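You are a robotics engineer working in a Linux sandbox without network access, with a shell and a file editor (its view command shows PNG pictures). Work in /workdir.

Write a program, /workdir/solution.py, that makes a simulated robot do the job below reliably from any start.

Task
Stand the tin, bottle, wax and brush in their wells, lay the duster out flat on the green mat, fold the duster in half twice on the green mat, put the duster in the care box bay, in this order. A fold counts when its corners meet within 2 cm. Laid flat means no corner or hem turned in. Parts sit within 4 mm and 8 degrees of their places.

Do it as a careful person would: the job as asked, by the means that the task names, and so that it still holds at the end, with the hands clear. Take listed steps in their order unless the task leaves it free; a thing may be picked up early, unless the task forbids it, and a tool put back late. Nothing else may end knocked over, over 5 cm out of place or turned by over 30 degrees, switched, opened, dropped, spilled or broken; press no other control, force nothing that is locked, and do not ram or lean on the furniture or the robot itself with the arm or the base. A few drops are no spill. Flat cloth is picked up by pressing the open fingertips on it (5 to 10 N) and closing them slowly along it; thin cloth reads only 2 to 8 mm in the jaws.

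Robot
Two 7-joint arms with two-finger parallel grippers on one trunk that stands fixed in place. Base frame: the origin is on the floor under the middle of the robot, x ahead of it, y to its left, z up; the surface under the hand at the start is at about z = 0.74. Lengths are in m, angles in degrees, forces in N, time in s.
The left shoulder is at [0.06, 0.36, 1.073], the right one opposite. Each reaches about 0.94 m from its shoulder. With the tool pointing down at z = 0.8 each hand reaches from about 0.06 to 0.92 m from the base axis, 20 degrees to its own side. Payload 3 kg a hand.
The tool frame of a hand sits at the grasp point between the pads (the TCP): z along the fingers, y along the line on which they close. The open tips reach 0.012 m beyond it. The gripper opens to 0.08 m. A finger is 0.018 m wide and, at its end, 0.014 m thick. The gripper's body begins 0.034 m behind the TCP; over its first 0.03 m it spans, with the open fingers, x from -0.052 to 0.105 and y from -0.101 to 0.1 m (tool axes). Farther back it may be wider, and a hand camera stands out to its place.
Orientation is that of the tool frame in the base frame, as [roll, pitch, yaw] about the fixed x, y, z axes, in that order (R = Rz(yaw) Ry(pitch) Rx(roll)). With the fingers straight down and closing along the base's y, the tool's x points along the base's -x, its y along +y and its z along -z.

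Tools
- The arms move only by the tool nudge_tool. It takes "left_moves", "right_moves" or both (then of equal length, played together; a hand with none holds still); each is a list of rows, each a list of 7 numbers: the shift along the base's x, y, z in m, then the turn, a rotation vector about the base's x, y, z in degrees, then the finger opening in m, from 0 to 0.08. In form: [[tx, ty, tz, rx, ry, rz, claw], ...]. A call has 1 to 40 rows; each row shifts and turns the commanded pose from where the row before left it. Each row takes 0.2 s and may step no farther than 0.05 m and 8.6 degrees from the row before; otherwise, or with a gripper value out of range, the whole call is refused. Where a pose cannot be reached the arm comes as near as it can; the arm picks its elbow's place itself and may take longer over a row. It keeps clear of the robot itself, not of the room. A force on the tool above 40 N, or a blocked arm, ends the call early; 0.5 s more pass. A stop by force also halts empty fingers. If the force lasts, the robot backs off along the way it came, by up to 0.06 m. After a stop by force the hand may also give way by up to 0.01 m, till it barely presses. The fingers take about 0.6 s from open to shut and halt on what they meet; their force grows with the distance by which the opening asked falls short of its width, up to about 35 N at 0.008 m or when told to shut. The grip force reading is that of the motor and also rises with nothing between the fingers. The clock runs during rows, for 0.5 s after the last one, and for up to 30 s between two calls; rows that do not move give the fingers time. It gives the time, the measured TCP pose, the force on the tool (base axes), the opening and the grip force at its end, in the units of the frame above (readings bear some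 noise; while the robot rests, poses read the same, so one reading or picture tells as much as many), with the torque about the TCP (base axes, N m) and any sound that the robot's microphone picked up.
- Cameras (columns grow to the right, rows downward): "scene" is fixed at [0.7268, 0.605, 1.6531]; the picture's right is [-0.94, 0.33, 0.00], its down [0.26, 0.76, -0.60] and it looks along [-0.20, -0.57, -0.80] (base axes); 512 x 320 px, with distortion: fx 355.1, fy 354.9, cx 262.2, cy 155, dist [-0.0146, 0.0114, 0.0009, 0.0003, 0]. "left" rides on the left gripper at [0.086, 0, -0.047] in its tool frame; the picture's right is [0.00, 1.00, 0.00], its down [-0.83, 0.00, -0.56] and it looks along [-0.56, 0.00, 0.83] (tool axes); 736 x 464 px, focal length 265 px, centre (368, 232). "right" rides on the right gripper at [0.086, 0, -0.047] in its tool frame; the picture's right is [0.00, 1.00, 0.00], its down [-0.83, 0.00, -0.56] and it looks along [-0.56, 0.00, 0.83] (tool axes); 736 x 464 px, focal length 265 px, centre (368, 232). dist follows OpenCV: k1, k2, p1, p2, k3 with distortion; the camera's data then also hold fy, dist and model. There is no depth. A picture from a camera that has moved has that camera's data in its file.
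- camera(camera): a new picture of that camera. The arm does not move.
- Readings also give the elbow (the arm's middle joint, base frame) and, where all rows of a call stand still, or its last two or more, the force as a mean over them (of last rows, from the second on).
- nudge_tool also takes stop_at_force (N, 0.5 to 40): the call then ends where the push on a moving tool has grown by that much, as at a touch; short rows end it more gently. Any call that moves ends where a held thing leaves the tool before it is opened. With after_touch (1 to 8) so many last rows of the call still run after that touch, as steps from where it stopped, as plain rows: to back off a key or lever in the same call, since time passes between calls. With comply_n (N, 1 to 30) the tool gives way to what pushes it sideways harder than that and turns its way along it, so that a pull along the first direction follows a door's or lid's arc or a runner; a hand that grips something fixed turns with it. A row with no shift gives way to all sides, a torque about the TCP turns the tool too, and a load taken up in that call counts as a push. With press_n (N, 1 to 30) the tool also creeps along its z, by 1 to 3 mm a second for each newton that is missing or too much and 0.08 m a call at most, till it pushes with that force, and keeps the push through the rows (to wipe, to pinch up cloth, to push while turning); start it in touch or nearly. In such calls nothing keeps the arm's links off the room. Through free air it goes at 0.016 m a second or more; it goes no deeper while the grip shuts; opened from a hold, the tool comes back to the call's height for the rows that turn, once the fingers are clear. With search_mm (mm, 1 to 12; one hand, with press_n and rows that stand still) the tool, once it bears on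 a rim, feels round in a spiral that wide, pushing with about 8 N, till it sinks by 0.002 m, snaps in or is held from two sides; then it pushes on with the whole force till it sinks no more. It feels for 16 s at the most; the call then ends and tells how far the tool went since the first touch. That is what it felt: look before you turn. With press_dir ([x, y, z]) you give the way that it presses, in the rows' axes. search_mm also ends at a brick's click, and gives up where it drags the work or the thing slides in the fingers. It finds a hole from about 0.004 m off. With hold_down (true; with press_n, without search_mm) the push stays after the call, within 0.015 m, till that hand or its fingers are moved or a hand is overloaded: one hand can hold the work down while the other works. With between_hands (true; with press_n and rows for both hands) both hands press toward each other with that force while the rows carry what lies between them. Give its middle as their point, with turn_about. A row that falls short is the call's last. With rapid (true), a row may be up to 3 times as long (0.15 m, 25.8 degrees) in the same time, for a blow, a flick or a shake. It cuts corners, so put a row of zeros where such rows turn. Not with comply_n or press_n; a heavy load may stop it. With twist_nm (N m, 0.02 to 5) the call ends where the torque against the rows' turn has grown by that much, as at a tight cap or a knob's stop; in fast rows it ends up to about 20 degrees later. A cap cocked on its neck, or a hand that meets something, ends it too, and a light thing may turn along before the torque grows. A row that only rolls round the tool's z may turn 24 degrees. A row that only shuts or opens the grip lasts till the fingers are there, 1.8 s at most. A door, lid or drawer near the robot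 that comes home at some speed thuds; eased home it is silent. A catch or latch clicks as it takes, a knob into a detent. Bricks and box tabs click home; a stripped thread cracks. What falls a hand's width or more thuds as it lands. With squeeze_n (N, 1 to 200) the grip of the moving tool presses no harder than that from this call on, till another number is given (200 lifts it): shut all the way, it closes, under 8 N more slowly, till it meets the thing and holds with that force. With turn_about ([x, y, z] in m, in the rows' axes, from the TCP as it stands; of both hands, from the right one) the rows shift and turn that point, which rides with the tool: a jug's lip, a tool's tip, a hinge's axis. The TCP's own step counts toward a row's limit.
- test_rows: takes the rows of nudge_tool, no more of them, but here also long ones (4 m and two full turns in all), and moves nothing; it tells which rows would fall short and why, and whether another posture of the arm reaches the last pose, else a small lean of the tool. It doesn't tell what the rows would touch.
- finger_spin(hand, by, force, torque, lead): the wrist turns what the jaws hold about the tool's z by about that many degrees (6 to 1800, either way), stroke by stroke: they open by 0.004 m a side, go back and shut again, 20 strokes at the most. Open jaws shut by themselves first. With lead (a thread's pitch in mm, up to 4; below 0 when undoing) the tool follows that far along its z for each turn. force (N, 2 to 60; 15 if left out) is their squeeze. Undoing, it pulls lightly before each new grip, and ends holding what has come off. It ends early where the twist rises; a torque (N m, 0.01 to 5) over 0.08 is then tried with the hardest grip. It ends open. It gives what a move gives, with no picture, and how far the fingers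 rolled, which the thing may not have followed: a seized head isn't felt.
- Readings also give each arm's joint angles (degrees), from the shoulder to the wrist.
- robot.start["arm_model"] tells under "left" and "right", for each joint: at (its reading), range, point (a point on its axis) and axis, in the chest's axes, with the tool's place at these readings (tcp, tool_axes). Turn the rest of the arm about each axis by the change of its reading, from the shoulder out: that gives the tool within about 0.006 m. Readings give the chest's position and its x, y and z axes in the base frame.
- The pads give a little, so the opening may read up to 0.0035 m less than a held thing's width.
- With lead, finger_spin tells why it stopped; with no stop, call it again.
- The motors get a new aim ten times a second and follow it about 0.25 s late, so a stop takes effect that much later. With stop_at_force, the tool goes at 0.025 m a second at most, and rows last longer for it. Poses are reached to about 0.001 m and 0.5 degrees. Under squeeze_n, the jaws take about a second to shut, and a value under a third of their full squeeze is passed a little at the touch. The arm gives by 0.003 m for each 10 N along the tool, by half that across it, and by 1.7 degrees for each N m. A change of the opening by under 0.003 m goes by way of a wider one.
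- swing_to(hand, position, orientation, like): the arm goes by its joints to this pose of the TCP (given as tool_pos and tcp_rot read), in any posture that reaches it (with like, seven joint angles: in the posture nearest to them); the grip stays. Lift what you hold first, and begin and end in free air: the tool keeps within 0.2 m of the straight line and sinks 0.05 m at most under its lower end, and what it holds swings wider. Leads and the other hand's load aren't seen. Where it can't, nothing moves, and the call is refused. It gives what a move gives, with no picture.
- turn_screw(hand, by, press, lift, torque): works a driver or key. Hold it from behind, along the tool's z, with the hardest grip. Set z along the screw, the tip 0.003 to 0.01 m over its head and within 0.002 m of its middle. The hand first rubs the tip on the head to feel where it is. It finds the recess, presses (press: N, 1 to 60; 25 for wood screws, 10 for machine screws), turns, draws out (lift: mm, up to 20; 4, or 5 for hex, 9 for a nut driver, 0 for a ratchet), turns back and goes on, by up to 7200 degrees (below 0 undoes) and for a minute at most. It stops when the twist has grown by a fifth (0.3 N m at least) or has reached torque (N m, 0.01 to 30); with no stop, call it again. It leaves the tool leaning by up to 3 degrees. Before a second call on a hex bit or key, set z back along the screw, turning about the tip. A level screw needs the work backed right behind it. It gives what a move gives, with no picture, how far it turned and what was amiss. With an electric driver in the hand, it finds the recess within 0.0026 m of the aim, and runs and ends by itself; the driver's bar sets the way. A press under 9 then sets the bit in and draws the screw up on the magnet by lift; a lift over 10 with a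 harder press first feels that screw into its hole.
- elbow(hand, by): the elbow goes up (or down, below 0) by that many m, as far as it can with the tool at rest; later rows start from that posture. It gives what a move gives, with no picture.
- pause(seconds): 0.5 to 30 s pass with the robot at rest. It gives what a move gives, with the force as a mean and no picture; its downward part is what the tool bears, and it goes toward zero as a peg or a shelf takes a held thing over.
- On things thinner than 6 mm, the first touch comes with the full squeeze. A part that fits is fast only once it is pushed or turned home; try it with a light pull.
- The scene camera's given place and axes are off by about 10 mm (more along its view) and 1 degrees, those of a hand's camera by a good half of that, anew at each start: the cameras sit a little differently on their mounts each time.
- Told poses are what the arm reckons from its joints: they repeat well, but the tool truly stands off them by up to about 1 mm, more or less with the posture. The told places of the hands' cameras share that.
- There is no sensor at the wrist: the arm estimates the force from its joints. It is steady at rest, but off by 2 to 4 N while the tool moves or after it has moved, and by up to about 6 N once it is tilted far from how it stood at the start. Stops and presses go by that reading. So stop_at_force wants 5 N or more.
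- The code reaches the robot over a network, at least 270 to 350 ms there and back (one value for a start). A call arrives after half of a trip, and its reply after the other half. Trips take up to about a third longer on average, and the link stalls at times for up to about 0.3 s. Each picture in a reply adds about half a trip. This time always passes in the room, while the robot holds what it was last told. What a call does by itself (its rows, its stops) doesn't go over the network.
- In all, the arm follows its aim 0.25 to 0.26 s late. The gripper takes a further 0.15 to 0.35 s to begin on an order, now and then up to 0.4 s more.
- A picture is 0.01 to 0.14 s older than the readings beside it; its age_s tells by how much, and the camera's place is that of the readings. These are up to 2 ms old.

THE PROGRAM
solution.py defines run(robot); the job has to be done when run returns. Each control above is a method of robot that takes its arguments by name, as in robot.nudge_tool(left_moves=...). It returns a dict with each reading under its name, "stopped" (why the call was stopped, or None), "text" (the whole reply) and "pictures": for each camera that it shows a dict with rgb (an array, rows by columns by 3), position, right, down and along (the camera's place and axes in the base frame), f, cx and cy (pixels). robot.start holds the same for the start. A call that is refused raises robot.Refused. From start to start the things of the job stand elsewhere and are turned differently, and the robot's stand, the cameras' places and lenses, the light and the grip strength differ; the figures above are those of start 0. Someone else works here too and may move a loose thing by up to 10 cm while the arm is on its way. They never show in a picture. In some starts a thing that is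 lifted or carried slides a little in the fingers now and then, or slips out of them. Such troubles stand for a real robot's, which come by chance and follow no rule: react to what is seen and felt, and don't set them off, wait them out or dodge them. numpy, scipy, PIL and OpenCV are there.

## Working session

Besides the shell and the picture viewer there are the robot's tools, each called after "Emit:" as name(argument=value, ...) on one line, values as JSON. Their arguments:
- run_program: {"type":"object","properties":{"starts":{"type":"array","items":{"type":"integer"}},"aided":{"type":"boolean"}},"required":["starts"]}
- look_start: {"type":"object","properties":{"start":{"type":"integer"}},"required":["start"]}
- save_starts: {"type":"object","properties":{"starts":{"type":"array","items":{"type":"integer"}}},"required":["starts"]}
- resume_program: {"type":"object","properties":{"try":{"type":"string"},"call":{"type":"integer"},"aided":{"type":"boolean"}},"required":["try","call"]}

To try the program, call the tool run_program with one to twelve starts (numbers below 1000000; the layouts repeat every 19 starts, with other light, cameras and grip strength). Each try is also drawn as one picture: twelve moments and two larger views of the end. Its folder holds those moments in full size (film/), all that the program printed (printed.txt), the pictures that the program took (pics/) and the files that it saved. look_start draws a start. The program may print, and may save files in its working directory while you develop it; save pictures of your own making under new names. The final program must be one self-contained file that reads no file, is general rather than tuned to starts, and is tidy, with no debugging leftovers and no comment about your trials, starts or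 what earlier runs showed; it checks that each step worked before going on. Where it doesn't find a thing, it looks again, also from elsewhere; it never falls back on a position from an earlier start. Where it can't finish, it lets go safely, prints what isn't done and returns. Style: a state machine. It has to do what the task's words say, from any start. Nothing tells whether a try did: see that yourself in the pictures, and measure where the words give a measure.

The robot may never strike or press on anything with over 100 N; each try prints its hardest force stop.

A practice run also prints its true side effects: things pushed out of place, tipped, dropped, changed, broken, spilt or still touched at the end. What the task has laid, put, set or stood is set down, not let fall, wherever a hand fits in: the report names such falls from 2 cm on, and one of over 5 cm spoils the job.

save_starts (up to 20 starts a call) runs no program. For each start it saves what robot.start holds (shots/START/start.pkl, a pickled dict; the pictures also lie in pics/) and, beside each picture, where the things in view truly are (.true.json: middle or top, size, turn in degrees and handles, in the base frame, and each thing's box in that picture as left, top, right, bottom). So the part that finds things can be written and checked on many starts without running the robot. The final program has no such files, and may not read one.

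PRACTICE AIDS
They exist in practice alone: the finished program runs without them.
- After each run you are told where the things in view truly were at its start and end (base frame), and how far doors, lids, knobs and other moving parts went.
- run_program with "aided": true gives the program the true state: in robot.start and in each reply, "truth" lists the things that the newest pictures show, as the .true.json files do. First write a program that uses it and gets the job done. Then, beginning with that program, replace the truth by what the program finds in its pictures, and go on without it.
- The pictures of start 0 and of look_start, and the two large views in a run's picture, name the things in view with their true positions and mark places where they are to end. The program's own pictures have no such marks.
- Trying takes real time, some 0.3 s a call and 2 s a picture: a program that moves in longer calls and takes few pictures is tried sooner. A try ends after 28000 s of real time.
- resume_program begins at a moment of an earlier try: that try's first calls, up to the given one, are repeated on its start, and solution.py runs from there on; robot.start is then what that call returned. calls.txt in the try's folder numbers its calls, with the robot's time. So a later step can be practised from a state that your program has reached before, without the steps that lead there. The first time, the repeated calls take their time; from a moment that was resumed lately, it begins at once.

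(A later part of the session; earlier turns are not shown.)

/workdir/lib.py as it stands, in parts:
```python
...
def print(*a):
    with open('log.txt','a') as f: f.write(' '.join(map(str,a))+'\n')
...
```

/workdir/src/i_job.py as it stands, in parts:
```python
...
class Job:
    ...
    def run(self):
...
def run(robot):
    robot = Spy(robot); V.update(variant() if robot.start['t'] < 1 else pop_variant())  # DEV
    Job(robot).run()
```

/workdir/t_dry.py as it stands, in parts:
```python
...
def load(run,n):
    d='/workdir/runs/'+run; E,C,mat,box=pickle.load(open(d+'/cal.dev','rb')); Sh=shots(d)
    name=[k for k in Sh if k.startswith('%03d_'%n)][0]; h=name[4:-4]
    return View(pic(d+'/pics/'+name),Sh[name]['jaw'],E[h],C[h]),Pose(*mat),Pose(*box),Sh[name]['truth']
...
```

```bash
cd /workdir && cmp solution.py src/final_v1.py && echo same && ls runs | tail -15 && ls runs/081_start190 runs/081_start190/film && cat runs/081_start190/printed.txt && cat crop.py
```

```text
same
078_start30
079_start30
080_start30
081_start190
081_start191
081_start192
081_start194
081_start195
081_start196
081_start199
081_start200
081_start202
081_start204
081_start206
081_start208
runs/081_start190:
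calls.txt
film
film.png
pics
printed.txt
solution.py

runs/081_start190/film:
00_0s.png
01_25s.png
02_58s.png
03_86s.png
04_115s.png
05_143s.png
06_191s.png
07_255s.png
08_328s.png
09_414s.png
10_551s.png
11_653s.png
The job is done.
# crop.py cols size run:num ... : crops round the duster, enlarged
from dv import *
cols=int(sys.argv[1]); S=int(sys.argv[2]); ims=[]
for a in sys.argv[3:]:
    r,sel=a.split('='); d='runs/'+r
    for n in sel.split(','):
        f=glob.glob(f'{d}/pics/{int(n):03d}_*.png')[0]; im=cv2.imread(f)[:,:,::-1].astype(float)
        b=(im[...,2]>1.15*im[...,1])&(im[...,2]>1.3*im[...,0])&(im[...,2]>50)
        k,lab,st,_=cv2.connectedComponentsWithStats(b.astype(np.uint8)); x,y,w,h,_=st[1+np.argmax(st[1:,4])]
        m=max(w,h)//2+10; cx,cy=x+w//2,y+h//2
        c=cv2.getRectSubPix(im.astype(np.uint8),(int(2*m),int(2*m)),(float(cx),float(cy)))
        c=cv2.resize(c,(S,S),interpolation=cv2.INTER_CUBIC); c=np.clip((c.astype(float)-20)*1.5,0,255).astype(np.uint8)
        cv2.putText(c,f'{r[:3]}/{r[9:]} {n}',(4,14),0,0.45,(255,255,0),1,cv2.LINE_AA); ims.append(c)
sheet(ims,cols)
```

```bash
cd /workdir && wc solution.py && cat solution.py | sed -n 1,420p
```

```text
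  2286  13177 110428 solution.py
"""Packs a shoe care box: four parts into their wells, then the duster, folded twice, into the bay.

The class Job at the end is the state machine.  Everything is found in the hand cameras' pictures,
every step is checked by sight or by touch, and a step that has not worked is done anew.
"""
import copy
import itertools
from collections import Counter, namedtuple

import cv2
import numpy as np
from scipy import ndimage
from scipy.spatial import ConvexHull, cKDTree
from scipy.spatial.distance import cdist
from scipy.spatial.transform import Rotation

HANDS = ("left", "right")
SIDE = {"left": 1, "right": -1}
OTHER = {"left": "right", "right": "left"}
TABLE_Z = 0.74
UP = np.array([0.0, 0.0, 1.0])


class Setback(Exception):
    """A step did not work; the state machine looks again and goes on from what it sees."""


# ------------------------------------------------------------------ geometry

Pose = namedtuple("Pose", "p R")
DOWN = np.diag([-1.0, 1.0, -1.0])


def turn(vector):
    """Rotation matrix of a rotation vector in degrees."""
    return Rotation.from_rotvec(np.asarray(vector, float), degrees=True).as_matrix()


def turn_of(R):
    return Rotation.from_matrix(R).as_rotvec(degrees=True)


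def compass(angle):
    return np.array([np.cos(np.radians(angle)), np.sin(np.radians(angle)), 0.0])


def bearing(v):
    return float(np.degrees(np.arctan2(v[1], v[0])))


def wrap(angle, period=360.0):
    return (angle + period / 2) % period - period / 2


def norm(v):
    return float(np.linalg.norm(v))


def unit(v):
    return np.asarray(v, float) / max(norm(v), 1e-9)


def at_height(p, z):
    return np.array([p[0], p[1], z])


def placed(pose, points):
    """Points given in the frame of a pose, in the base frame."""
    return pose.p + np.asarray(points) @ pose.R.T


def chain(a, b):
    """Pose b, given in the frame of pose a, in the base frame."""
    return Pose(placed(a, b.p), a.R @ b.R)


def inverse(pose):
    return Pose(-pose.p @ pose.R, pose.R.T)


def level_pose(x, y, yaw, z=TABLE_Z):
    return Pose(np.array([x, y, z]), turn(yaw * UP))


def tool(yaw, lean=0.0, heading=None):
    """Tool turned by yaw from straight down, its fingers then swung by lean towards heading.

    At yaw 0 the jaws close along y and the camera is on the robot's side.  With the heading
    left out, a positive lean lowers the camera and a negative one raises it.
    """
    heading = yaw if heading is None else heading
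    return turn(lean * compass(heading - 90)) @ turn(yaw * UP) @ DOWN


def tilt_and_yaw(R):
    axis = np.cross(-UP, R[:, 2])
    tilt = unit(axis) * np.degrees(np.arctan2(norm(axis), -R[2, 2]))
    return tilt, bearing(-(turn(-tilt) @ R)[:, 0])


# ------------------------------------------------------------------ arms

UPPER_ARM, FOREARM, WRIST_OFFSET, WRIST_TO_TCP = 0.3266, 0.3928, 0.088, 0.207


def shoulder(hand):
    return np.array([0.06, 0.36 * SIDE[hand], 1.073])


def wrist_of(hand, pose):
    """The wrist centre: on a ring round the tool's axis, on the side of the shoulder."""
    z = pose.R[:, 2]
    ring = pose.p - WRIST_TO_TCP * z
    home = shoulder(hand) - ring
    return ring + WRIST_OFFSET * unit(home - (home @ z) * z)


def spare_reach(hand, pose):
    return UPPER_ARM + FOREARM - norm(wrist_of(hand, pose) - shoulder(hand))


def unwound_yaw(hand, pose):
    """Tilt and yaw of a pose, the yaw on the branch that the last joint can reach."""
    tilt, yaw = tilt_and_yaw(pose.R)
    middle = bearing(pose.p - shoulder(hand)) - 45 * SIDE[hand]
    return tilt, middle + wrap(yaw - middle)


def blend(hand, a, b, shares):
    (tilt_a, yaw_a), (tilt_b, yaw_b) = unwound_yaw(hand, a), unwound_yaw(hand, b)
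    return [Pose(a.p + s * (b.p - a.p),
                 turn(tilt_a + s * (tilt_b - tilt_a)) @ tool(yaw_a + s * (yaw_b - yaw_a)))
            for s in shares]


def swept_angle(hand, a, b):
    poses = blend(hand, a, b, np.linspace(0, 1, 9))
    return 8 * max(norm(turn_of(v.R @ u.R.T)) for u, v in zip(poses, poses[1:]))


def elbow_of(hand, wrist):
    """The elbow when it stands straight above the line from the shoulder to the wrist."""
    line = wrist - shoulder(hand)
    along = np.clip((norm(line) ** 2 + UPPER_ARM ** 2 - FOREARM ** 2) / (2 * norm(line)),
                    -UPPER_ARM, UPPER_ARM)
    lift = unit(np.cross(np.cross(line, UP), line)) * np.sqrt(UPPER_ARM ** 2 - along ** 2)
    return shoulder(hand) + along * unit(line) + lift


def within_reach(hand, pose, spare=0.002):
    roll = unwound_yaw(hand, pose)[1] - bearing(pose.p - shoulder(hand)) + 45 * SIDE[hand]
    return spare < spare_reach(hand, pose) < 0.5 and abs(roll) < 155


def raised(pose, by):
    return Pose(pose.p + by * UP, pose.R)


def still(hand, rows=2):
    """A way point that lets the arm settle."""
    return {hand: None, "rows": rows}


PARK = {h: Pose(np.array([0.4, 0.58 * SIDE[h], 1.02]), tool(-45 * SIDE[h])) for h in HANDS}
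PARK_JOINTS = [-33, -21, 0, 149, 0, 53, -78]
CLEAR_Z = 0.9


class Arms:
    """Turns way points into rows, and keeps the newest readings and the commanded poses."""

    def __init__(self, robot):
        self.robot = robot
        self.reading = robot.start
        self.aim = {h: self.pose(h) for h in HANDS}
        self.jaw = {h: float(np.clip(self.width(h), 0, 0.08)) for h in HANDS}

    def pose(self, hand):
        R = Rotation.from_euler("xyz", self.reading[hand + "_tcp_rot"], degrees=True).as_matrix()
        return Pose(np.array(self.reading[hand + "_tool_pos"], float), R)

    def width(self, hand):
        return self.reading[hand + "_width"]

    def _rows(self, way, step, degrees):
        hands = [h for h in HANDS if any(h in point or h + "_jaw" in point for point in way)]
        aim, jaw, rows = dict(self.aim), dict(self.jaw), {h + "_moves": [] for h in hands}
        for point in way:
            goal = {h: aim[h] if point.get(h) is None else point[h] for h in hands}
            goal = {h: g if isinstance(g, Pose) else Pose(np.array(g, float), aim[h].R)
                    for h, g in goal.items()}
            count = max(max(norm(goal[h].p - aim[h].p) / point.get("step", step),
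                            swept_angle(h, aim[h], goal[h]) / degrees) for h in hands)
            count = max(int(np.ceil(count - 1e-6)), point.get("rows", 1))
            for h in hands:
                jaw[h] = float(np.clip(point.get(h + "_jaw", jaw[h]), 0, 0.08))
                poses = blend(h, aim[h], goal[h], np.linspace(0, 1, count + 1))
                rows[h + "_moves"] += [
                    [*map(float, v.p - u.p), *map(float, turn_of(v.R @ u.R.T)), jaw[h]]
                    for u, v in zip(poses, poses[1:])]
                aim[h] = goal[h]
        return rows, {h: aim[h] for h in hands}, jaw

    def feel(self, *way, step=0.049, **options):
        """Go through the way points; gives why the move was stopped, or None.

        A way point maps "left" and "right" to a pose or a position, "left_jaw" and
        "right_jaw" to an opening, and may set its own "step" and least number of "rows".
        """
        rows, aim, self.jaw = self._rows(way, step, 8.3)
        for first in range(0, max(map(len, rows.values())), 40):
            part = {name: moves[first:first + 40] for name, moves in rows.items()}
            self.reading = self.robot.nudge_tool(**part, **options)
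            if self.reading["stopped"]:
                break
        for h in HANDS if self.reading["stopped"] else aim:
            now = self.pose(h)
            as_asked = not self.reading["stopped"] and "press_n" not in options and (
                norm(now.p - aim[h].p) < 0.003 and norm(turn_of(now.R @ aim[h].R.T)) < 1.5)
            self.aim[h] = aim[h] if as_asked else now
        return self.reading["stopped"]

    def move(self, *way, **options):
        """Like feel, for a move that has to arrive."""
        goals = self._rows(way, 1, 180)[1]
        stopped = self.feel(*way, **options)
        if stopped:
            raise Setback(stopped)
        for hand, goal in goals.items():
            if norm(self.pose(hand).p - goal.p) > 0.012:
                raise Setback(f"the {hand} arm fell short")

    def can_follow(self, *way):
        rows = self._rows([{h: point[h] for h in HANDS if h in point} for point in way], 0.3, 45)[0]
        return "short" not in self.robot.test_rows(**rows)["text"]

    def overhead(self, **goals):
        """Way points that take hands to their goals over the top of everything on the table."""
        def lifted(poses):
            return {h: raised(poses[h], max(0.0, CLEAR_Z - poses[h].p[2])) for h in goals}

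        return [lifted(self.aim), lifted(goals), goals]

    def park(self, *hands):
        """Move hands out of the way, and untwist their arms there."""
        away = {h: PARK[h] for h in hands if norm(self.aim[h].p - PARK[h].p) > 0.02}
        if away:
            self.feel(*self.overhead(**away))
        for hand in hands:
            joints = np.array(self.reading[hand + "_joint angles"])
            if abs(joints - PARK_JOINTS).max() > 30:
                angles = Rotation.from_matrix(PARK[hand].R).as_euler("xyz", degrees=True)
                self.reading = self.robot.swing_to(
                    hand=hand, position=PARK[hand].p.tolist(), orientation=angles.tolist(),
                    like=PARK_JOINTS)
                self.aim[hand] = self.pose(hand)


# ------------------------------------------------------------------ pictures

CAMERA_AT = np.array([0.086, 0.0, -0.047])
CAMERA_AXES = np.array([[0.0, 1.0, 0.0], [-0.829, 0.0, -0.559], [-0.559, 0.0, 0.829]])
CAMERA_TILT = 34.0


# Mean and scatter of log(red / green), log(green / blue) and log(green), the table being zero.
COLOURS = {
    "pale": ((0.0, 0.03, 0.1), (0.06, 0.06, 0.4)),
    "black": ((0.0, 0.0, -1.25), (0.09, 0.09, 0.38)),
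    "mat": ((-0.61, 0.19, -0.1), (0.07, 0.04, 0.5)),
    "tin": ((-0.38, 0.08, -0.45), (0.11, 0.045, 0.55)),
    "glare": ((-0.19, 0.01, 0.2), (0.045, 0.04, 0.35)),
    "sheen": ((-0.01, -0.04, -0.65), (0.04, 0.04, 0.18)),
    "amber": ((0.41, 0.72, -0.8), (0.06, 0.22, 0.35)),
    "wax": ((0.16, 0.72, -0.1), (0.045, 0.15, 0.5)),
    "beech": ((0.17, 0.25, -0.05), (0.035, 0.055, 0.4)),
    "walnut": ((0.28, 0.22, -0.5), (0.05, 0.1, 0.35)),
    "tan": ((0.23, 0.41, 0.05), (0.03, 0.04, 0.3)),
}


def eye_pose(target, yaw, tilt, distance):
    """Tool pose whose camera looks at the target, tilted off the vertical towards yaw."""
    R = tool(yaw, tilt - CAMERA_TILT)
    return Pose(np.array(target) - distance * R @ CAMERA_AXES[2] - R @ CAMERA_AT, R)


def box_corners(low, high):
    return np.array(list(itertools.product(*zip(low, high))))


def lattice(low, high, counts):
    return np.array(list(itertools.product(*map(np.linspace, low, high, counts))))


def sample(image, uv):
    """Values of an image at pixel positions of any shape."""
    flat = uv.reshape(-1, uv.shape[-2], 2).astype(np.float32)
    values = cv2.remap(image, flat[..., 0], flat[..., 1], cv2.INTER_LINEAR,
                       borderMode=cv2.BORDER_REPLICATE)
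    return values.reshape(uv.shape[:-1] + image.shape[2:])


class View:
    """A picture with its camera; `free` marks the pixels that nothing of the hand hides."""

    def __init__(self, picture, jaw=None, error=np.zeros(6), cast=None):
        self.image = cv2.GaussianBlur(picture["rgb"].astype(np.float32), (0, 0), 0.7)
        self.told = Pose(np.array(picture["position"], float), Rotation.from_matrix(
            np.array([picture[k] for k in ("right", "down", "along")], float).T).as_matrix())
        self.eye = self.corrected(error).eye
        self.focal = np.array([picture["f"], picture.get("fy", picture["f"])])
        self.centre = np.array([picture["cx"], picture["cy"]]) - 0.5
        self.free = np.zeros(self.image.shape[:2], np.float32)
        self.free[2:-2, 2:-2] = 1
        if jaw is not None:
            self._hide_fingers(jaw)
        self._balance(cast)

    def _balance(self, cast):
        """Take out the camera's colour cast and exposure, by the grey of the table."""
        red, green, blue = cv2.split(np.log(self.image + 4))
        self.colour = cv2.merge([red - green, green - blue, green])
        uv = np.stack(np.meshgrid(np.arange(0.0, red.shape[1], 4),
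                                  np.arange(0.0, red.shape[0], 4)), -1)
        x, y, _ = self.on_level(uv, TABLE_Z).transpose(2, 0, 1)
        on_bench = (abs(x - 0.75) < 0.3) & (abs(y) < 0.6) & (self.free[::4, ::4] > 0)
        seen = np.vstack([self.colour[::4, ::4][on_bench], [[0.04, 0.1, 4.9]] * 50])
        if cast is None:
            casts, tree = lattice((-0.16, -0.1), (0.24, 0.3), (21, 21)), cKDTree(seen[::3, :2])
            votes = sum(tree.query_ball_point(casts + offset, 0.035, return_length=True) ** 0.5
                        for offset in (0, COLOURS["mat"][0][:2]))
            cast = casts[np.argmax(votes)]
            for window in (0.05, 0.04):
                near = np.linalg.norm(seen[:, :2] - cast, axis=1) < window
                cast = np.median(np.vstack([seen[near, :2], cast]), 0)
        plain = np.minimum(*[np.linalg.norm(seen[:, :2] - cast - COLOURS[name][0][:2], axis=1)
                             for name in ("pale", "mat")]) < 0.08
        plain[-50:] = True
        self.cast = cast
        self.colour -= np.float32([*cast, np.median(seen[plain, 2])])
        self._likeness = {}

    def likeness(self, paint):
        """How much each pixel looks like one of the named COLOURS, from 0 to 1."""
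        if paint not in self._likeness:
            distance = np.min([cv2.transform(((self.colour - mean) / scatter) ** 2, np.ones((1, 3)))
                               for mean, scatter in np.float32([COLOURS[n] for n in paint.split()])], 0)
            self._likeness[paint] = 1 / (1 + (distance / 6) ** 2)
        return self._likeness[paint]

    def blueness(self):
        """Above zero on the duster, below on the mat, the table and the box."""
        return -self.colour[..., 1] - 0.1 + np.minimum(0, -self.colour[..., 0] - 0.05)

    def _hide_fingers(self, jaw):
        tip = box_corners((-0.012, -0.002, -0.012), (0.011, 0.016, 0.013))
        root = box_corners((-0.013, 0.0, -0.042), (0.013, 0.028, -0.012))
        for side, block in itertools.product((1, -1), (tip, root)):
            local = ((block + [0, jaw / 2, 0]) * [1, side, 1] - CAMERA_AT) @ CAMERA_AXES.T
            self.hide(placed(self.told, local))

    def hide(self, points):
        uv = np.clip(self.project(points), -2000, 2000).astype(np.int32)
        cv2.fillConvexPoly(self.free, cv2.convexHull(uv), 0)

    def corrected(self, error):
        """The same picture from a camera that is off by a shift and a turn in its own axes."""
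        view = copy.copy(self)
        view.eye = Pose(placed(self.told, error[:3]), self.told.R @ turn(error[3:]))
        return view

    def project(self, points):
        local = (points - self.eye.p) @ self.eye.R
        return self.centre + self.focal * local[..., :2] / np.maximum(local[..., 2:], 1e-3)

    def on_level(self, uv, z):
        """The points at height z that these pixels show."""
        rays = np.concatenate([(uv - self.centre) / self.focal, np.ones_like(uv[..., :1])], -1)
        rays = rays @ self.eye.R.T
        return self.eye.p + rays * (z - self.eye.p[2]) / np.minimum(rays[..., 2:], -1e-3)


class Chart:
    """A square grid over a level plane; rows run along x and columns along y."""

    def __init__(self, middle, half, cell):
        self.cell = cell
        self.low = np.array(middle, float) - [half, half, 0]
        self.size = int(round(2 * half / cell)) + 1
        self.points = self.place(np.stack(np.meshgrid(*[np.arange(self.size)] * 2), -1))

    def place(self, uv):
        uv = np.asarray(uv, float)
        return self.low + self.cell * np.stack([uv[..., 1], uv[..., 0], 0 * uv[..., 0]], -1)

    def draw(self, view, image):
        """The image of a view laid on this grid, and where that view sees the grid."""
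        uv = np.clip(view.project(self.points), -10, 2000)
        return sample(image, uv), sample(view.free, uv) > 0.99

    def merge(self, views, image_of):
        """The mean over the views that see each cell."""
        drawn = [self.draw(view, image_of(view)) for view in views]
        count = sum(seen for _, seen in drawn)
        return (sum(image * seen for image, seen in drawn) / np.maximum(count, 1)).astype(np.float32)


# ------------------------------------------------------------------ fitting outlines

# The cue is "ridge" for a thin bright line, else the paint that ends at the edge, if any.
Edges = namedtuple("Edges", "view points tangents cue")


def lines(*ends, gap=0.004):
    """Points and tangents along straight lines, given by their two ends."""
    points, tangents = [], []
    for a, b in np.array(ends, float):
        count = max(2, int(round(norm(b - a) / gap)))
        points += [a + s * (b - a) for s in (np.arange(count) + 0.7) / (count + 0.4)]
```

```bash
cd /workdir && sed -n 1880,2286p solution.py
```

```text
                    heading + s * (ahead - heading), span) for s in (0.35, 0.6, 0.8, 1)]

    def span(self):
        return norm(self.arms.pose("left").p - self.arms.pose("right").p)

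    def pull_taut(self, heading):
        """Draw the hands apart until the duster between them pulls."""
        arms, room = self.arms, (0.38 - self.span()) * compass(heading + 90)
        arms.feel({h: arms.aim[h].p + SIDE[h] * room / 2 for h in HANDS}, step=0.002, stop_at_force=6)

    def lay_by_two(self, lift):
        """Hang the duster between both hands and lay it down, moving away from the robot."""
        cloth, arms, ahead = self.cloth, self.arms, bearing(self.cloth.bench.mat.R[:, 0])
        cloth.pinch(lift.holds)
        cloth.carry(self.rise(lift, {h: arms.pose(h) for h in HANDS}), 0.04)
        (near, aside), span, depth = self.foot(lift), self.span(), lift.depth
        if not lift.is_hem:
            self.pull_taut(ahead)
            span = min(self.span() - 0.006, 0.335)
            depth *= min(1, (SQUARE - 0.025) / span)
            aside = min(aside, 0.155 - span / 2)
        for short in np.arange(0, 0.05, 0.01):
            end = cloth.on_mat(near + depth - short, aside, LAY_Z + short)
            if cloth.reaching("left", *abreast(end, end[2], ahead, span)["left"]):
                break
        way = (cloth.laying(near - short, depth, LAY_Z + short) if lift.is_hem else
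               np.linspace((near - 0.06, TABLE_Z + depth + 0.035), (near + depth - short, LAY_Z + short), 8))
        cloth.carry([abreast(cloth.on_mat(x, aside), z, ahead, span) for x, z in way], 0.03)
        cloth.let_go(compass(ahead) if lift.is_hem else None)


# ------------------------------------------------------------------ folding and stowing the duster

class Folding:
    """Halves the duster from far to near and then from left to right, and takes it to the bay."""

    def __init__(self, cloth):
        self.cloth, self.arms = cloth, cloth.arms

    def lies_folded(self, folds, neatly=False):
        """Whether the outline is that of the duster with so many folds.

        Corners that miss each other make the near or the right side too long, or leave a gap
        at a corner of the quadrangle; a corner that is turned in shortens a side.
        """
        outline = self.cloth.outline
        wanted = SQUARE / np.array([(1, 1), (1, 2), (2, 2)][folds] * 2)
        excess, fill = outline.sides() - wanted, outline.area / np.prod(wanted[:2])
        whole_corners = outline.gaps().max() < TURNED_IN
        if folds == 0:
            return abs(excess).max() < 0.014 and fill > 0.945 and whole_corners
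        if neatly and folds == 1:
            return excess.max() < 0.0055 and excess[1::2].min() > -0.006 and excess.min() > -0.014 and whole_corners
        if neatly and (excess[:2].max() > 0.008 or outline.gaps()[1] > 0.007 or outline.rumples > RUMPLED):
            return False
        return excess.max() < 0.02 and excess.min() > -0.026 and abs(fill - 1) < 0.14

    def is_still_folded(self, neatly):
        """Whether the corners meet after the drawing, which bunches the far and the left side."""
        outline, slack = self.cloth.outline, 0.0095 if neatly else 0.02
        near, right, far, left = outline.sides() - SQUARE / 2
        return (max(near, right, outline.gaps()[1] - 0.001) < slack and min(near, right) > -0.003 - slack
                and max(far, left) < 0.02 and min(far, left) > -0.034)

    def lies_on_mat(self):
        mat = self.cloth.bench.mat
        return abs((self.cloth.outline.points - mat.p) @ mat.R)[:, :2].max() < MAT_HALF

    def lies_in_bay(self):
        box = self.cloth.bench.box
        x, y, _ = ((self.cloth.outline.points - box.p) @ box.R).T
        return x.min() > 0.002 - BOX_HALF[0] and x.max() < INSERT_X and abs(y).max() < BOX_HALF[1] - 0.002

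    def side_points(self, share):
        """Points on the left and the right edge, this share of the way from the near edge."""
        near_left, near_right, far_right, far_left = self.cloth.outline.quadrangle()
        return near_left + share * (far_left - near_left), near_right + share * (far_right - near_right)

    def first_holds(self):
        """Holds near both ends of the line that halves the flat duster, or None."""
        left, right = self.side_points(0.5)
        along = unit(left - right)
        for inset in (0.035, 0.026, 0.018):
            holds = self.cloth.workable({
                h: edge_hold(p - SIDE[h] * inset * along, left_of(along), -90 * SIDE[h], MIDDLE_BITE)
                for h, p in zip(HANDS, (left, right))})
            if holds:
                return holds

    def fold_once(self, holds):
        """Lift the duster along its middle, and lay the two halves down together."""
        cloth, mat = self.cloth, self.cloth.bench.mat
        cloth.pinch(holds)
        starts = {h: self.arms.pose(h) for h in HANDS}
        span = norm(starts["left"].p - starts["right"].p) - 0.002
        length = (SQUARE - holds["left"].bite.jaw) / 2
        near, top = np.clip(0.45 - mat.p[0], 0.025 - MAT_HALF, 0.08 - MAT_HALF), TABLE_Z + length + 0.04
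        cloth.carry([{h: (at_height(pose.p, top), yaw_of(pose)) for h, pose in starts.items()}], 0.025)
        cloth.carry([abreast(cloth.on_mat(x, cloth.leftward()), z, bearing(mat.R[:, 0]), span)
                     for x, z in cloth.laying(near, length, TABLE_Z + 0.018)], 0.025)
        cloth.let_go()

    def smooth_corners(self):
        """Stroke the two pairs of corners of the once folded duster flat."""
        ring = self.cloth.outline.quadrangle()
        for corner, beside, behind in (ring[[0, 1, 3]], ring[[1, 0, 2]]):
            self.cloth.stroke_corner(corner, unit(unit(corner - beside) + unit(corner - behind)))

    def fold_again(self):
        """Scoop up both layers of the left end, and take them over to the right one."""
        cloth, arms = self.cloth, self.arms
        bite, share = (SECOND_SCOOP, 0.41) if cloth.misses_at(self.side_points(0.35)[0]) else (END_SCOOP, 0.35)
        left, right = self.side_points(share)
        across = unit(right - left)
        cloth.pinch({"right": edge_hold(left, -across, 0, bite)})
        start = placed(arms.pose("right"), (0, 0, 0.012))
        end = right - (bite.inset + bite.jaw / 2 - 0.003) * across - 0.003 * left_of(across)

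        def tips_at(p, height, lean):
            R = tool(bearing(across) + 90, lean, bearing(-across))
            return {"right": Pose(at_height(p, TABLE_Z + height) - 0.012 * R[:, 2], R)}

        cloth.carry([tips_at(start + (s + (1 - np.cos(np.pi * s)) / 2) / 2 * (end - start),
                             0.004 + 0.01 * s + 0.05 * np.sin(np.pi * s), np.interp(s, (0, 0.15, 0.5), (0, 5, 25)))
                     for s in np.linspace(0, 1, 12)[1:]], 0.025)
        cloth.holds, cloth.last_held = {}, None
        arms.move({**tips_at(end + 0.012 * across, 0.014, 25), "right_jaw": 0.02, "rows": 4})
        arms.move(tips_at(end + 0.045 * across, 0.032, 25), tips_at(end + 0.06 * across, 0.09, 0), step=0.015)

    def smooth(self):
        """Stroke the loose hems of the folded duster flat, ever nearer to its corners."""
        for share in (0.33, 0.2, 0.08):
            left, right = self.side_points(share)
            self.cloth.stroke("right", edge_hold(right, unit(right - left), 0, HEM_STROKE))

    def corner_hold(self):
        """The hold on the closed corner of the twice folded duster, and the way out from it."""
        _, loose, _, closed = self.cloth.outline.quadrangle()
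        outward = unit(closed - loose)
        return Hold(Pose(closed - CORNER_BITE.inset * outward, tool(bearing(outward))), CORNER_BITE), outward

    def draw_left(self):
        """Draw the folded duster towards the box by its closed corner: this pulls its layers straight."""
        cloth, (hold, outward) = self.cloth, self.corner_hold()
        holds = cloth.workable({"right": hold}) or cloth.workable({"left": hold})
        if not holds:
            raise Setback("the folded duster is out of reach")
        cloth.pinch(holds)
        (hand,), end = holds, cloth.on_mat(np.clip(0.68 - cloth.bench.mat.p[0], -0.005, 0.03), 0.125, LAY_Z)
        cloth.carry([{hand: (at_height(hold.pose.p + 0.03 * outward, STOW_Z), bearing(outward))},
                     {hand: (at_height(end - 0.06 * compass(45), STOW_Z), 45)}, {hand: (end, 45)}], 0.025)
        cloth.let_go()

    def stow(self):
        """Take the folded duster by its closed corner, and draw it low over the rim into the bay.

        Tells whether there was a hand that could go all the way.
        """
        cloth, box, (hold, outward) = self.cloth, self.cloth.bench.box, self.corner_hold()
        ahead = box.R @ compass(52)
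        end, yaw = placed(box, BAY_MIDDLE + [0.056, 0.045, 0.02]), bearing(box.R[:, 0]) + 32
        for hand in HANDS:
            holds = cloth.workable({hand: hold})
            ends = [cloth.reaching(hand, end + lift * UP, yaw) for lift in np.arange(0, 0.03, 0.005)]
            ends = [pose for pose in ends if pose and placed(pose, HAND_BODY)[:, 2].min() > TABLE_Z + 0.03]
            if holds and ends:
                break
        else:
            return False
        cloth.pinch(holds)
        way = [at_height(p, STOW_Z) for p in (hold.pose.p + 0.03 * outward, end - 0.19 * ahead, end - 0.1 * ahead)]
        way.append(at_height(end - 0.04 * ahead, STOW_Z - 0.01))
        cloth.carry([{hand: (p, yaw)} for p in way] + [{hand: ends[0]}], 0.025)
        cloth.let_go()
        return True


# ------------------------------------------------------------------ the job

MOST_SETBACKS, MOST_TRIES = 40, 40
# Till when on the robot's clock a doubtful fold is done anew, and a lost one at all.
FUSSY_TIME, LAST_TIME = 2000, 2700
# Besides a step's own setbacks, an odd picture can leave the geometry without an answer.
TROUBLES = (Setback, ValueError, LookupError, StopIteration, cv2.error)


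class GiveUp(Exception):
    """A step has been tried as often as makes sense."""


class Job:
    """The state machine: each state does one step, and gives the state that comes next."""

    def __init__(self, robot):
        self.robot, self.arms = robot, Arms(robot)
        self.bench = Bench(robot, self.arms)
        self.cloth = Cloth(self.bench)
        self.spreading, self.folding = Spreading(self.cloth), Folding(self.cloth)
        self.seating = None
        self.folds, self.turns, self.stowed, self.setbacks = 0, 0, False, 0
        self.tries, self.since = Counter(), Counter()

    def run(self):
        state = self.survey
        while state:
            try:
                state = state()
            except GiveUp as reason:
                print(f"Giving up: {reason}")
                state = self.give_up
            except (*TROUBLES, self.robot.Refused) as trouble:
                print(f"Setback: {trouble}")
                self.setbacks += 1
                state = self.recover if self.setbacks < MOST_SETBACKS else self.give_up
                if self.setbacks > MOST_SETBACKS + 2:
                    state = self.report

    def is_fussy(self):
        return self.arms.reading["t"] < FUSSY_TIME

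    def survey(self):
        self.bench.survey(self.setbacks)
        return self.choose_part

    def review(self):
        self.bench.overview(self.setbacks)
        return self.choose_part

    def choose_part(self):
        for name, part in PARTS.items():
            if name not in self.bench.seated:
                if name not in self.bench.parts:
                    raise Setback(f"the {name} is not in sight")
                self.seating = Seating(self.bench, part)
                return self.pick_part
        return self.finish if self.stowed else self.judge_duster

    def pick_part(self):
        self.count("pick up a part")
        self.seating.pick()
        return self.carry_part

    def carry_part(self):
        self.seating.carry()
        return self.seat_part

    def seat_part(self):
        self.seating.set_down()
        return self.check_seat if self.seating.to_well else self.review

    def check_seat(self):
        self.seating.check_seat()
        return self.review

    def judge_duster(self):
        """Look at the duster, and go on from how it truly lies."""
        self.cloth.look()
        outline, folding = self.cloth.outline, self.folding
        if self.folds == 2 and outline.area < 0.4 * SQUARE ** 2:
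            return self.check_bay if ground_level(self.bench.box, outline.middle) > TABLE_Z else self.judge_folds
        self.folds = min(self.folds, 1)
        if self.folds == 1 and not self.since["smooth corners"] and folding.lies_folded(1):
            return self.smooth_corners
        if self.folds == 1 and folding.lies_folded(1, neatly=self.is_fussy()):
            return self.fold_again
        self.folds = 0
        return self.judge_flatness if self.spreading.lies_open() else self.spread_duster

    def judge_flatness(self):
        """Tidy the open duster, and lay it anew if it is not flat even then."""
        folding, since = self.folding, self.since
        if set(since) == {"spread"} and self.turns < 3 and self.is_fussy():
            if self.spreading.lies_wrong_side_up(0.003 if self.turns else 0.0005):
                return self.turn_duster_over
        if self.cloth.outline.gaps().max() >= TURNED_IN:
            return self.turn_out_corner if since["turn out"] < 2 else self.spread_duster
        if self.spreading.slack() and since["stretch"] < 3:
            return self.stretch_duster
        if not folding.lies_folded(0):
            return self.spread_duster
        return self.fold_once if folding.lies_on_mat() else self.slide_duster

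    def judge_folds(self):
        """Tidy the twice folded duster, and begin anew if its corners do not meet even then."""
        folding, since = self.folding, self.since
        if not folding.lies_folded(2):
            return self.unfold_duster
        if not since["draw"] and (self.cloth.outline.rumples > RUMPLED or not folding.lies_on_mat()):
            return self.draw_duster
        if not since["smooth"]:
            return self.smooth_duster
        neatly = not since["stow"] and self.is_fussy()
        return self.stow_duster if folding.lies_folded(2, neatly) else self.unfold_duster

    def count(self, step, anew=False):
        """Note a try of a step; one that lays the duster anew forgets how it was tidied."""
        if anew:
            self.since.clear()
        self.tries[step] += 1
        self.since[step] += 1
        if self.tries[step] > MOST_TRIES:
            raise GiveUp(f"too many tries to {step}")
        if step == "spread" and self.arms.reading["t"] > LAST_TIME:
            raise GiveUp("the duster takes too long")

    def spread_duster(self):
        self.count("spread", anew=True)
        self.spreading.step()
        return self.judge_duster

    def turn_duster_over(self):
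        """An open duster is laid anew by its near hem, which brings its other side up."""
        self.turns += 1
        return self.spread_duster

    def turn_out_corner(self):
        self.count("turn out")
        self.spreading.turn_out()
        return self.judge_duster

    def stretch_duster(self):
        self.count("stretch")
        self.spreading.stretch()
        return self.judge_duster

    def slide_duster(self):
        self.count("slide")
        self.spreading.slide()
        return self.judge_duster

    def fold_once(self):
        holds = self.folding.first_holds()
        if holds is None:
            return self.spread_duster
        self.count("fold once", anew=True)
        self.folding.fold_once(holds)
        self.folds, self.turns = 1, 0
        return self.judge_duster

    def smooth_corners(self):
        self.count("smooth corners")
        self.folding.smooth_corners()
        return self.judge_duster

    def fold_again(self):
        self.count("fold again")
        self.folding.fold_again()
        self.folds = 2
        return self.judge_duster

    def draw_duster(self):
        self.count("draw")
        self.folding.draw_left()
        return self.judge_duster

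    def smooth_duster(self):
        self.count("smooth")
        self.folding.smooth()
        return self.review

    def unfold_duster(self):
        self.count("unfold")
        self.folds = 0
        self.spreading.unfold()
        return self.judge_duster

    def stow_duster(self):
        self.count("stow")
        return self.check_bay if self.folding.stow() else self.draw_duster

    def check_bay(self):
        self.cloth.look(placed(self.bench.box, BAY_MIDDLE - [0.04, 0, 0]))
        if not (self.folding.is_still_folded(self.is_fussy()) and self.folding.lies_in_bay()):
            return self.unfold_duster
        self.stowed = True
        return self.review

    def recover(self):
        """Set down what the hands hold, and lift them clear for a new look."""
        self.free_hands()
        return self.survey if self.bench.mat is None else self.review

    def free_hands(self):
        if self.seating:
            self.seating.put_back()
        self.cloth.put_down()
        low = {h: raised(pose, 0.07) for h, pose in self.arms.aim.items() if pose.p[2] < 0.85}
        if low:
            self.arms.feel(low, step=0.02)

    def give_up(self):
        self.free_hands()
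        return self.finish

    def finish(self):
        self.arms.park(*HANDS)
        return self.report

    def report(self):
        undone = [f"the {name} is not in its well" for name in PARTS if name not in self.bench.seated]
        if not self.stowed:
            undone += [f"the duster has {self.folds} of its 2 folds and is not stowed in the bay"]
        print("Not done: " + "; ".join(undone) if undone else "The job is done.")


def run(robot):
    Job(robot).run()
```

```bash
cd /workdir && cut -c1-160 runs/081_start190/calls.txt | tail -110; ls runs/081_start190/pics | head -100
```

```text
114 296.2 s camera
115 296.8 s camera
116 299.6 s nudge_tool
117 311.1 s nudge_tool
118 313.2 s nudge_tool
119 316.9 s nudge_tool
120 322.6 s nudge_tool
121 324.7 s nudge_tool
122 326.4 s nudge_tool
123 328.0 s nudge_tool
124 332.7 s nudge_tool
125 337.0 s nudge_tool
126 337.4 s camera
127 338.2 s test_rows
128 343.1 s nudge_tool
129 343.5 s camera
130 344.1 s camera
131 346.8 s nudge_tool
132 356.9 s nudge_tool
133 358.9 s nudge_tool
134 362.2 s nudge_tool
135 368.6 s nudge_tool
136 371.4 s nudge_tool
137 373.1 s nudge_tool
138 374.9 s nudge_tool
139 379.4 s nudge_tool
140 383.7 s nudge_tool
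141 384.0 s camera
142 384.9 s test_rows
143 389.7 s nudge_tool
144 390.1 s camera
145 390.8 s camera
146 393.4 s nudge_tool
147 403.4 s nudge_tool
148 405.4 s nudge_tool
149 408.7 s nudge_tool
150 414.5 s nudge_tool
151 416.6 s nudge_tool
152 418.3 s nudge_tool
153 420.0 s nudge_tool
154 424.5 s nudge_tool
155 428.8 s nudge_tool
156 429.1 s camera
157 429.8 s test_rows
158 434.8 s nudge_tool
159 435.2 s camera
160 435.8 s camera
161 438.4 s nudge_tool
162 447.8 s nudge_tool
163 449.8 s nudge_tool
164 451.8 s nudge_tool
165 459.4 s nudge_tool
166 461.5 s nudge_tool
167 463.1 s nudge_tool
168 467.2 s nudge_tool
169 471.6 s nudge_tool
170 472.0 s camera
171 478.6 s nudge_tool
172 480.7 s nudge_tool
173 486.8 s nudge_tool
174 488.8 s nudge_tool
175 494.4 s nudge_tool
176 496.5 s nudge_tool
177 502.5 s nudge_tool
178 504.8 s nudge_tool
179 512.3 s nudge_tool
180 512.7 s camera
181 519.5 s nudge_tool
182 519.8 s camera
183 522.5 s nudge_tool
184 526.9 s nudge_tool
185 528.6 s nudge_tool
186 532.6 s nudge_tool
187 534.3 s nudge_tool
188 536.6 s nudge_tool
189 543.0 s nudge_tool
190 543.4 s camera
191 551.3 s nudge_tool
192 553.3 s nudge_tool
193 558.0 s nudge_tool
194 560.1 s nudge_tool
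195 563.5 s nudge_tool
196 565.6 s nudge_tool
197 570.3 s nudge_tool
198 572.4 s nudge_tool
199 575.8 s nudge_tool
200 577.8 s nudge_tool
201 582.6 s nudge_tool
202 584.6 s nudge_tool
203 587.9 s nudge_tool
204 593.0 s nudge_tool
205 593.4 s camera
206 598.4 s nudge_tool
207 603.4 s nudge_tool
208 603.8 s camera
209 608.7 s nudge_tool
210 613.8 s nudge_tool
211 614.2 s camera
212 616.9 s nudge_tool
213 625.0 s nudge_tool
214 626.6 s nudge_tool
215 631.9 s nudge_tool
216 634.0 s nudge_tool
217 635.6 s nudge_tool
218 642.8 s nudge_tool
219 643.1 s camera
220 645.5 s nudge_tool
221 646.0 s camera
222 651.0 s nudge_tool
223 653.0 s swing_to
000_left.json
000_left.png
000_right.json
000_right.png
000_scene.json
000_scene.png
004_right.json
004_right.png
006_right.json
006_right.png
011_left.json
011_left.png
014_left.json
014_left.png
018_left.json
018_left.png
027_left.json
027_left.png
029_left.json
029_left.png
041_left.json
041_left.png
045_left.json
045_left.png
053_left.json
053_left.png
055_left.json
055_left.png
067_left.json
067_left.png
070_left.json
070_left.png
078_left.json
078_left.png
081_left.json
081_left.png
093_left.json
093_left.png
097_left.json
097_left.png
105_left.json
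105_left.png
107_left.json
107_left.png
118_left.json
118_left.png
121_right.json
121_right.png
125_left.json
125_left.png
126_right.json
126_right.png
143_right.json
143_right.png
146_left.json
146_left.png
147_right.json
147_right.png
160_right.json
160_right.png
163_left.json
163_left.png
164_right.json
164_right.png
177_right.json
177_right.png
181_left.json
181_left.png
182_right.json
182_right.png
194_right.json
194_right.png
197_left.json
197_left.png
198_right.json
198_right.png
210_right.json
210_right.png
221_right.json
221_right.png
224_right.json
224_right.png
232_right.json
232_right.png
249_left.json
249_left.png
252_right.json
252_right.png
256_left.json
256_left.png
264_left.json
264_left.png
266_left.json
266_left.png
```

```bash
cd /workdir && cat runs/081_start190/pics/210_right.json; cat > stages.py <<'EOF'
# stages.py run... : last flat, last once-folded, last twice-folded (on the mat) overhead looks
import sys, glob, json, cv2, numpy as np
def info(f):
    c=json.load(open(f[:-4]+'.json')); c=c.get('camera',c) if isinstance(c.get('camera',None),dict) else c
    im=cv2.imread(f)[:,:,::-1].astype(float)
    b=(im[...,2]>1.12*im[...,1])&(im[...,2]>1.3*im[...,0])&(im[...,2]>45)
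    b=cv2.morphologyEx(b.astype(np.uint8),cv2.MORPH_OPEN,np.ones((2,2)))
    k,lab,st,_=cv2.connectedComponentsWithStats(b)
    if k<2: return None
    m=(lab==1+np.argmax(st[1:,4])).astype(np.uint8)
    cs=max(cv2.findContours(m,cv2.RETR_EXTERNAL,cv2.CHAIN_APPROX_NONE)[0],key=len)[:,0].astype(float)
    R=np.array([c['right'],c['down'],c['along']]).T; p=np.array(c['position'])
    r=np.c_[(cs[:,0]+.5-c['cx'])/c['f'],(cs[:,1]+.5-c['cy'])/c['f'],np.ones(len(cs))]@R.T
    P=p+r*((0.745-p[2])/r[:,2:]); P=P[:,:2].astype(np.float32)
    (x,y),(w,h),a=cv2.minAreaRect(P)
    return dict(f=f,x=x,y=y,w=max(w,h),h=min(w,h),area=cv2.contourArea(P),down=-c['along'][2],n=int(f.split('/')[-1][:3]),m=m)
def crop(i,S,label):
    im=cv2.imread(i['f']); ys,xs=np.nonzero(i['m']); m=max(np.ptp(xs),np.ptp(ys))//2+12
    c=cv2.getRectSubPix(im,(int(2*m),int(2*m)),((xs.min()+xs.max())/2,(ys.min()+ys.max())/2))
    c=cv2.resize(c,(S,S),interpolation=cv2.INTER_CUBIC); c=np.clip((c.astype(float)-20)*1.5,0,255).astype(np.uint8)
    cv2.putText(c,label,(4,14),0,0.45,(0,255,255),1,cv2.LINE_AA); return c
rows=[]
for r in sys.argv[1:]:
    L=[i for i in map(info,sorted(glob.glob(f'runs/{r}/pics/*_right.png'))) if i and i['down']>0.9]
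    flat=[i for i in L if i['area']>0.052 and i['h']>0.23]
    if not flat: print(r,'no flat'); continue
    half=[i for i in L if i['n']>flat[-1]['n'] and 0.026<i['area']<0.05]
    quar=[i for i in L if half and i['n']>half[-1]['n'] and i['area']<0.026]
    pick=[flat[-1]]+half[-1:]+quar[:1]+quar[1:2]
    print(r,[(i['n'],round(i['w']*1000),round(i['h']*1000),round(i['x'],2),round(i['y'],2)) for i in [flat[-1]]+half+quar])
    ims=[crop(i,250,f"{r[9:]} #{i['n']}") for i in pick]
    ims+=[np.zeros((250,250,3),np.uint8)]*(4-len(ims)); rows.append(np.vstack(ims))
cv2.imwrite('v/m.png',np.hstack(rows))
EOF
python3 stages.py 081_start{190,191,192,194,195,196}
```

```text
{"position": [0.5967, -0.0788, 1.1639], "right": [0.0006, -1.0, -0.0003], "down": [-1.0, -0.0006, 0.0012], "along": [-0.0012, 0.0003, -1.0], "f": 264.8, "cx": 368.0, "cy": 232.0, "age_s": 0.05}081_start190 [(194, 293, 288, 0.65, -0.09), (210, 291, 147, 0.57, -0.08), (221, 289, 146, 0.57, -0.08), (232, 149, 149, 0.57, -0.16), (252, 149, 148, 0.57, -0.17)]
081_start191 [(216, 291, 289, 0.6, -0.15), (231, 293, 144, 0.52, -0.14), (242, 289, 144, 0.52, -0.14), (253, 150, 148, 0.52, -0.22), (273, 149, 149, 0.52, -0.22)]
081_start192 [(244, 293, 293, 0.59, -0.22), (259, 297, 145, 0.52, -0.21), (271, 295, 146, 0.52, -0.21), (281, 149, 148, 0.52, -0.29), (301, 148, 147, 0.52, -0.29)]
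081_start194 [(201, 295, 293, 0.61, -0.08), (217, 295, 148, 0.52, -0.08), (228, 293, 148, 0.52, -0.09), (239, 153, 150, 0.52, -0.17), (259, 152, 150, 0.52, -0.18)]
081_start195 [(493, 292, 289, 0.65, -0.1), (507, 293, 147, 0.57, -0.1), (518, 291, 147, 0.58, -0.1), (528, 150, 148, 0.57, -0.2), (548, 150, 147, 0.57, -0.2)]
081_start196 [(207, 306, 300, 0.55, -0.14), (222, 306, 154, 0.48, -0.14), (234, 300, 152, 0.48, -0.14), (245, 155, 155, 0.48, -0.22), (264, 156, 154, 0.48, -0.22)]
```

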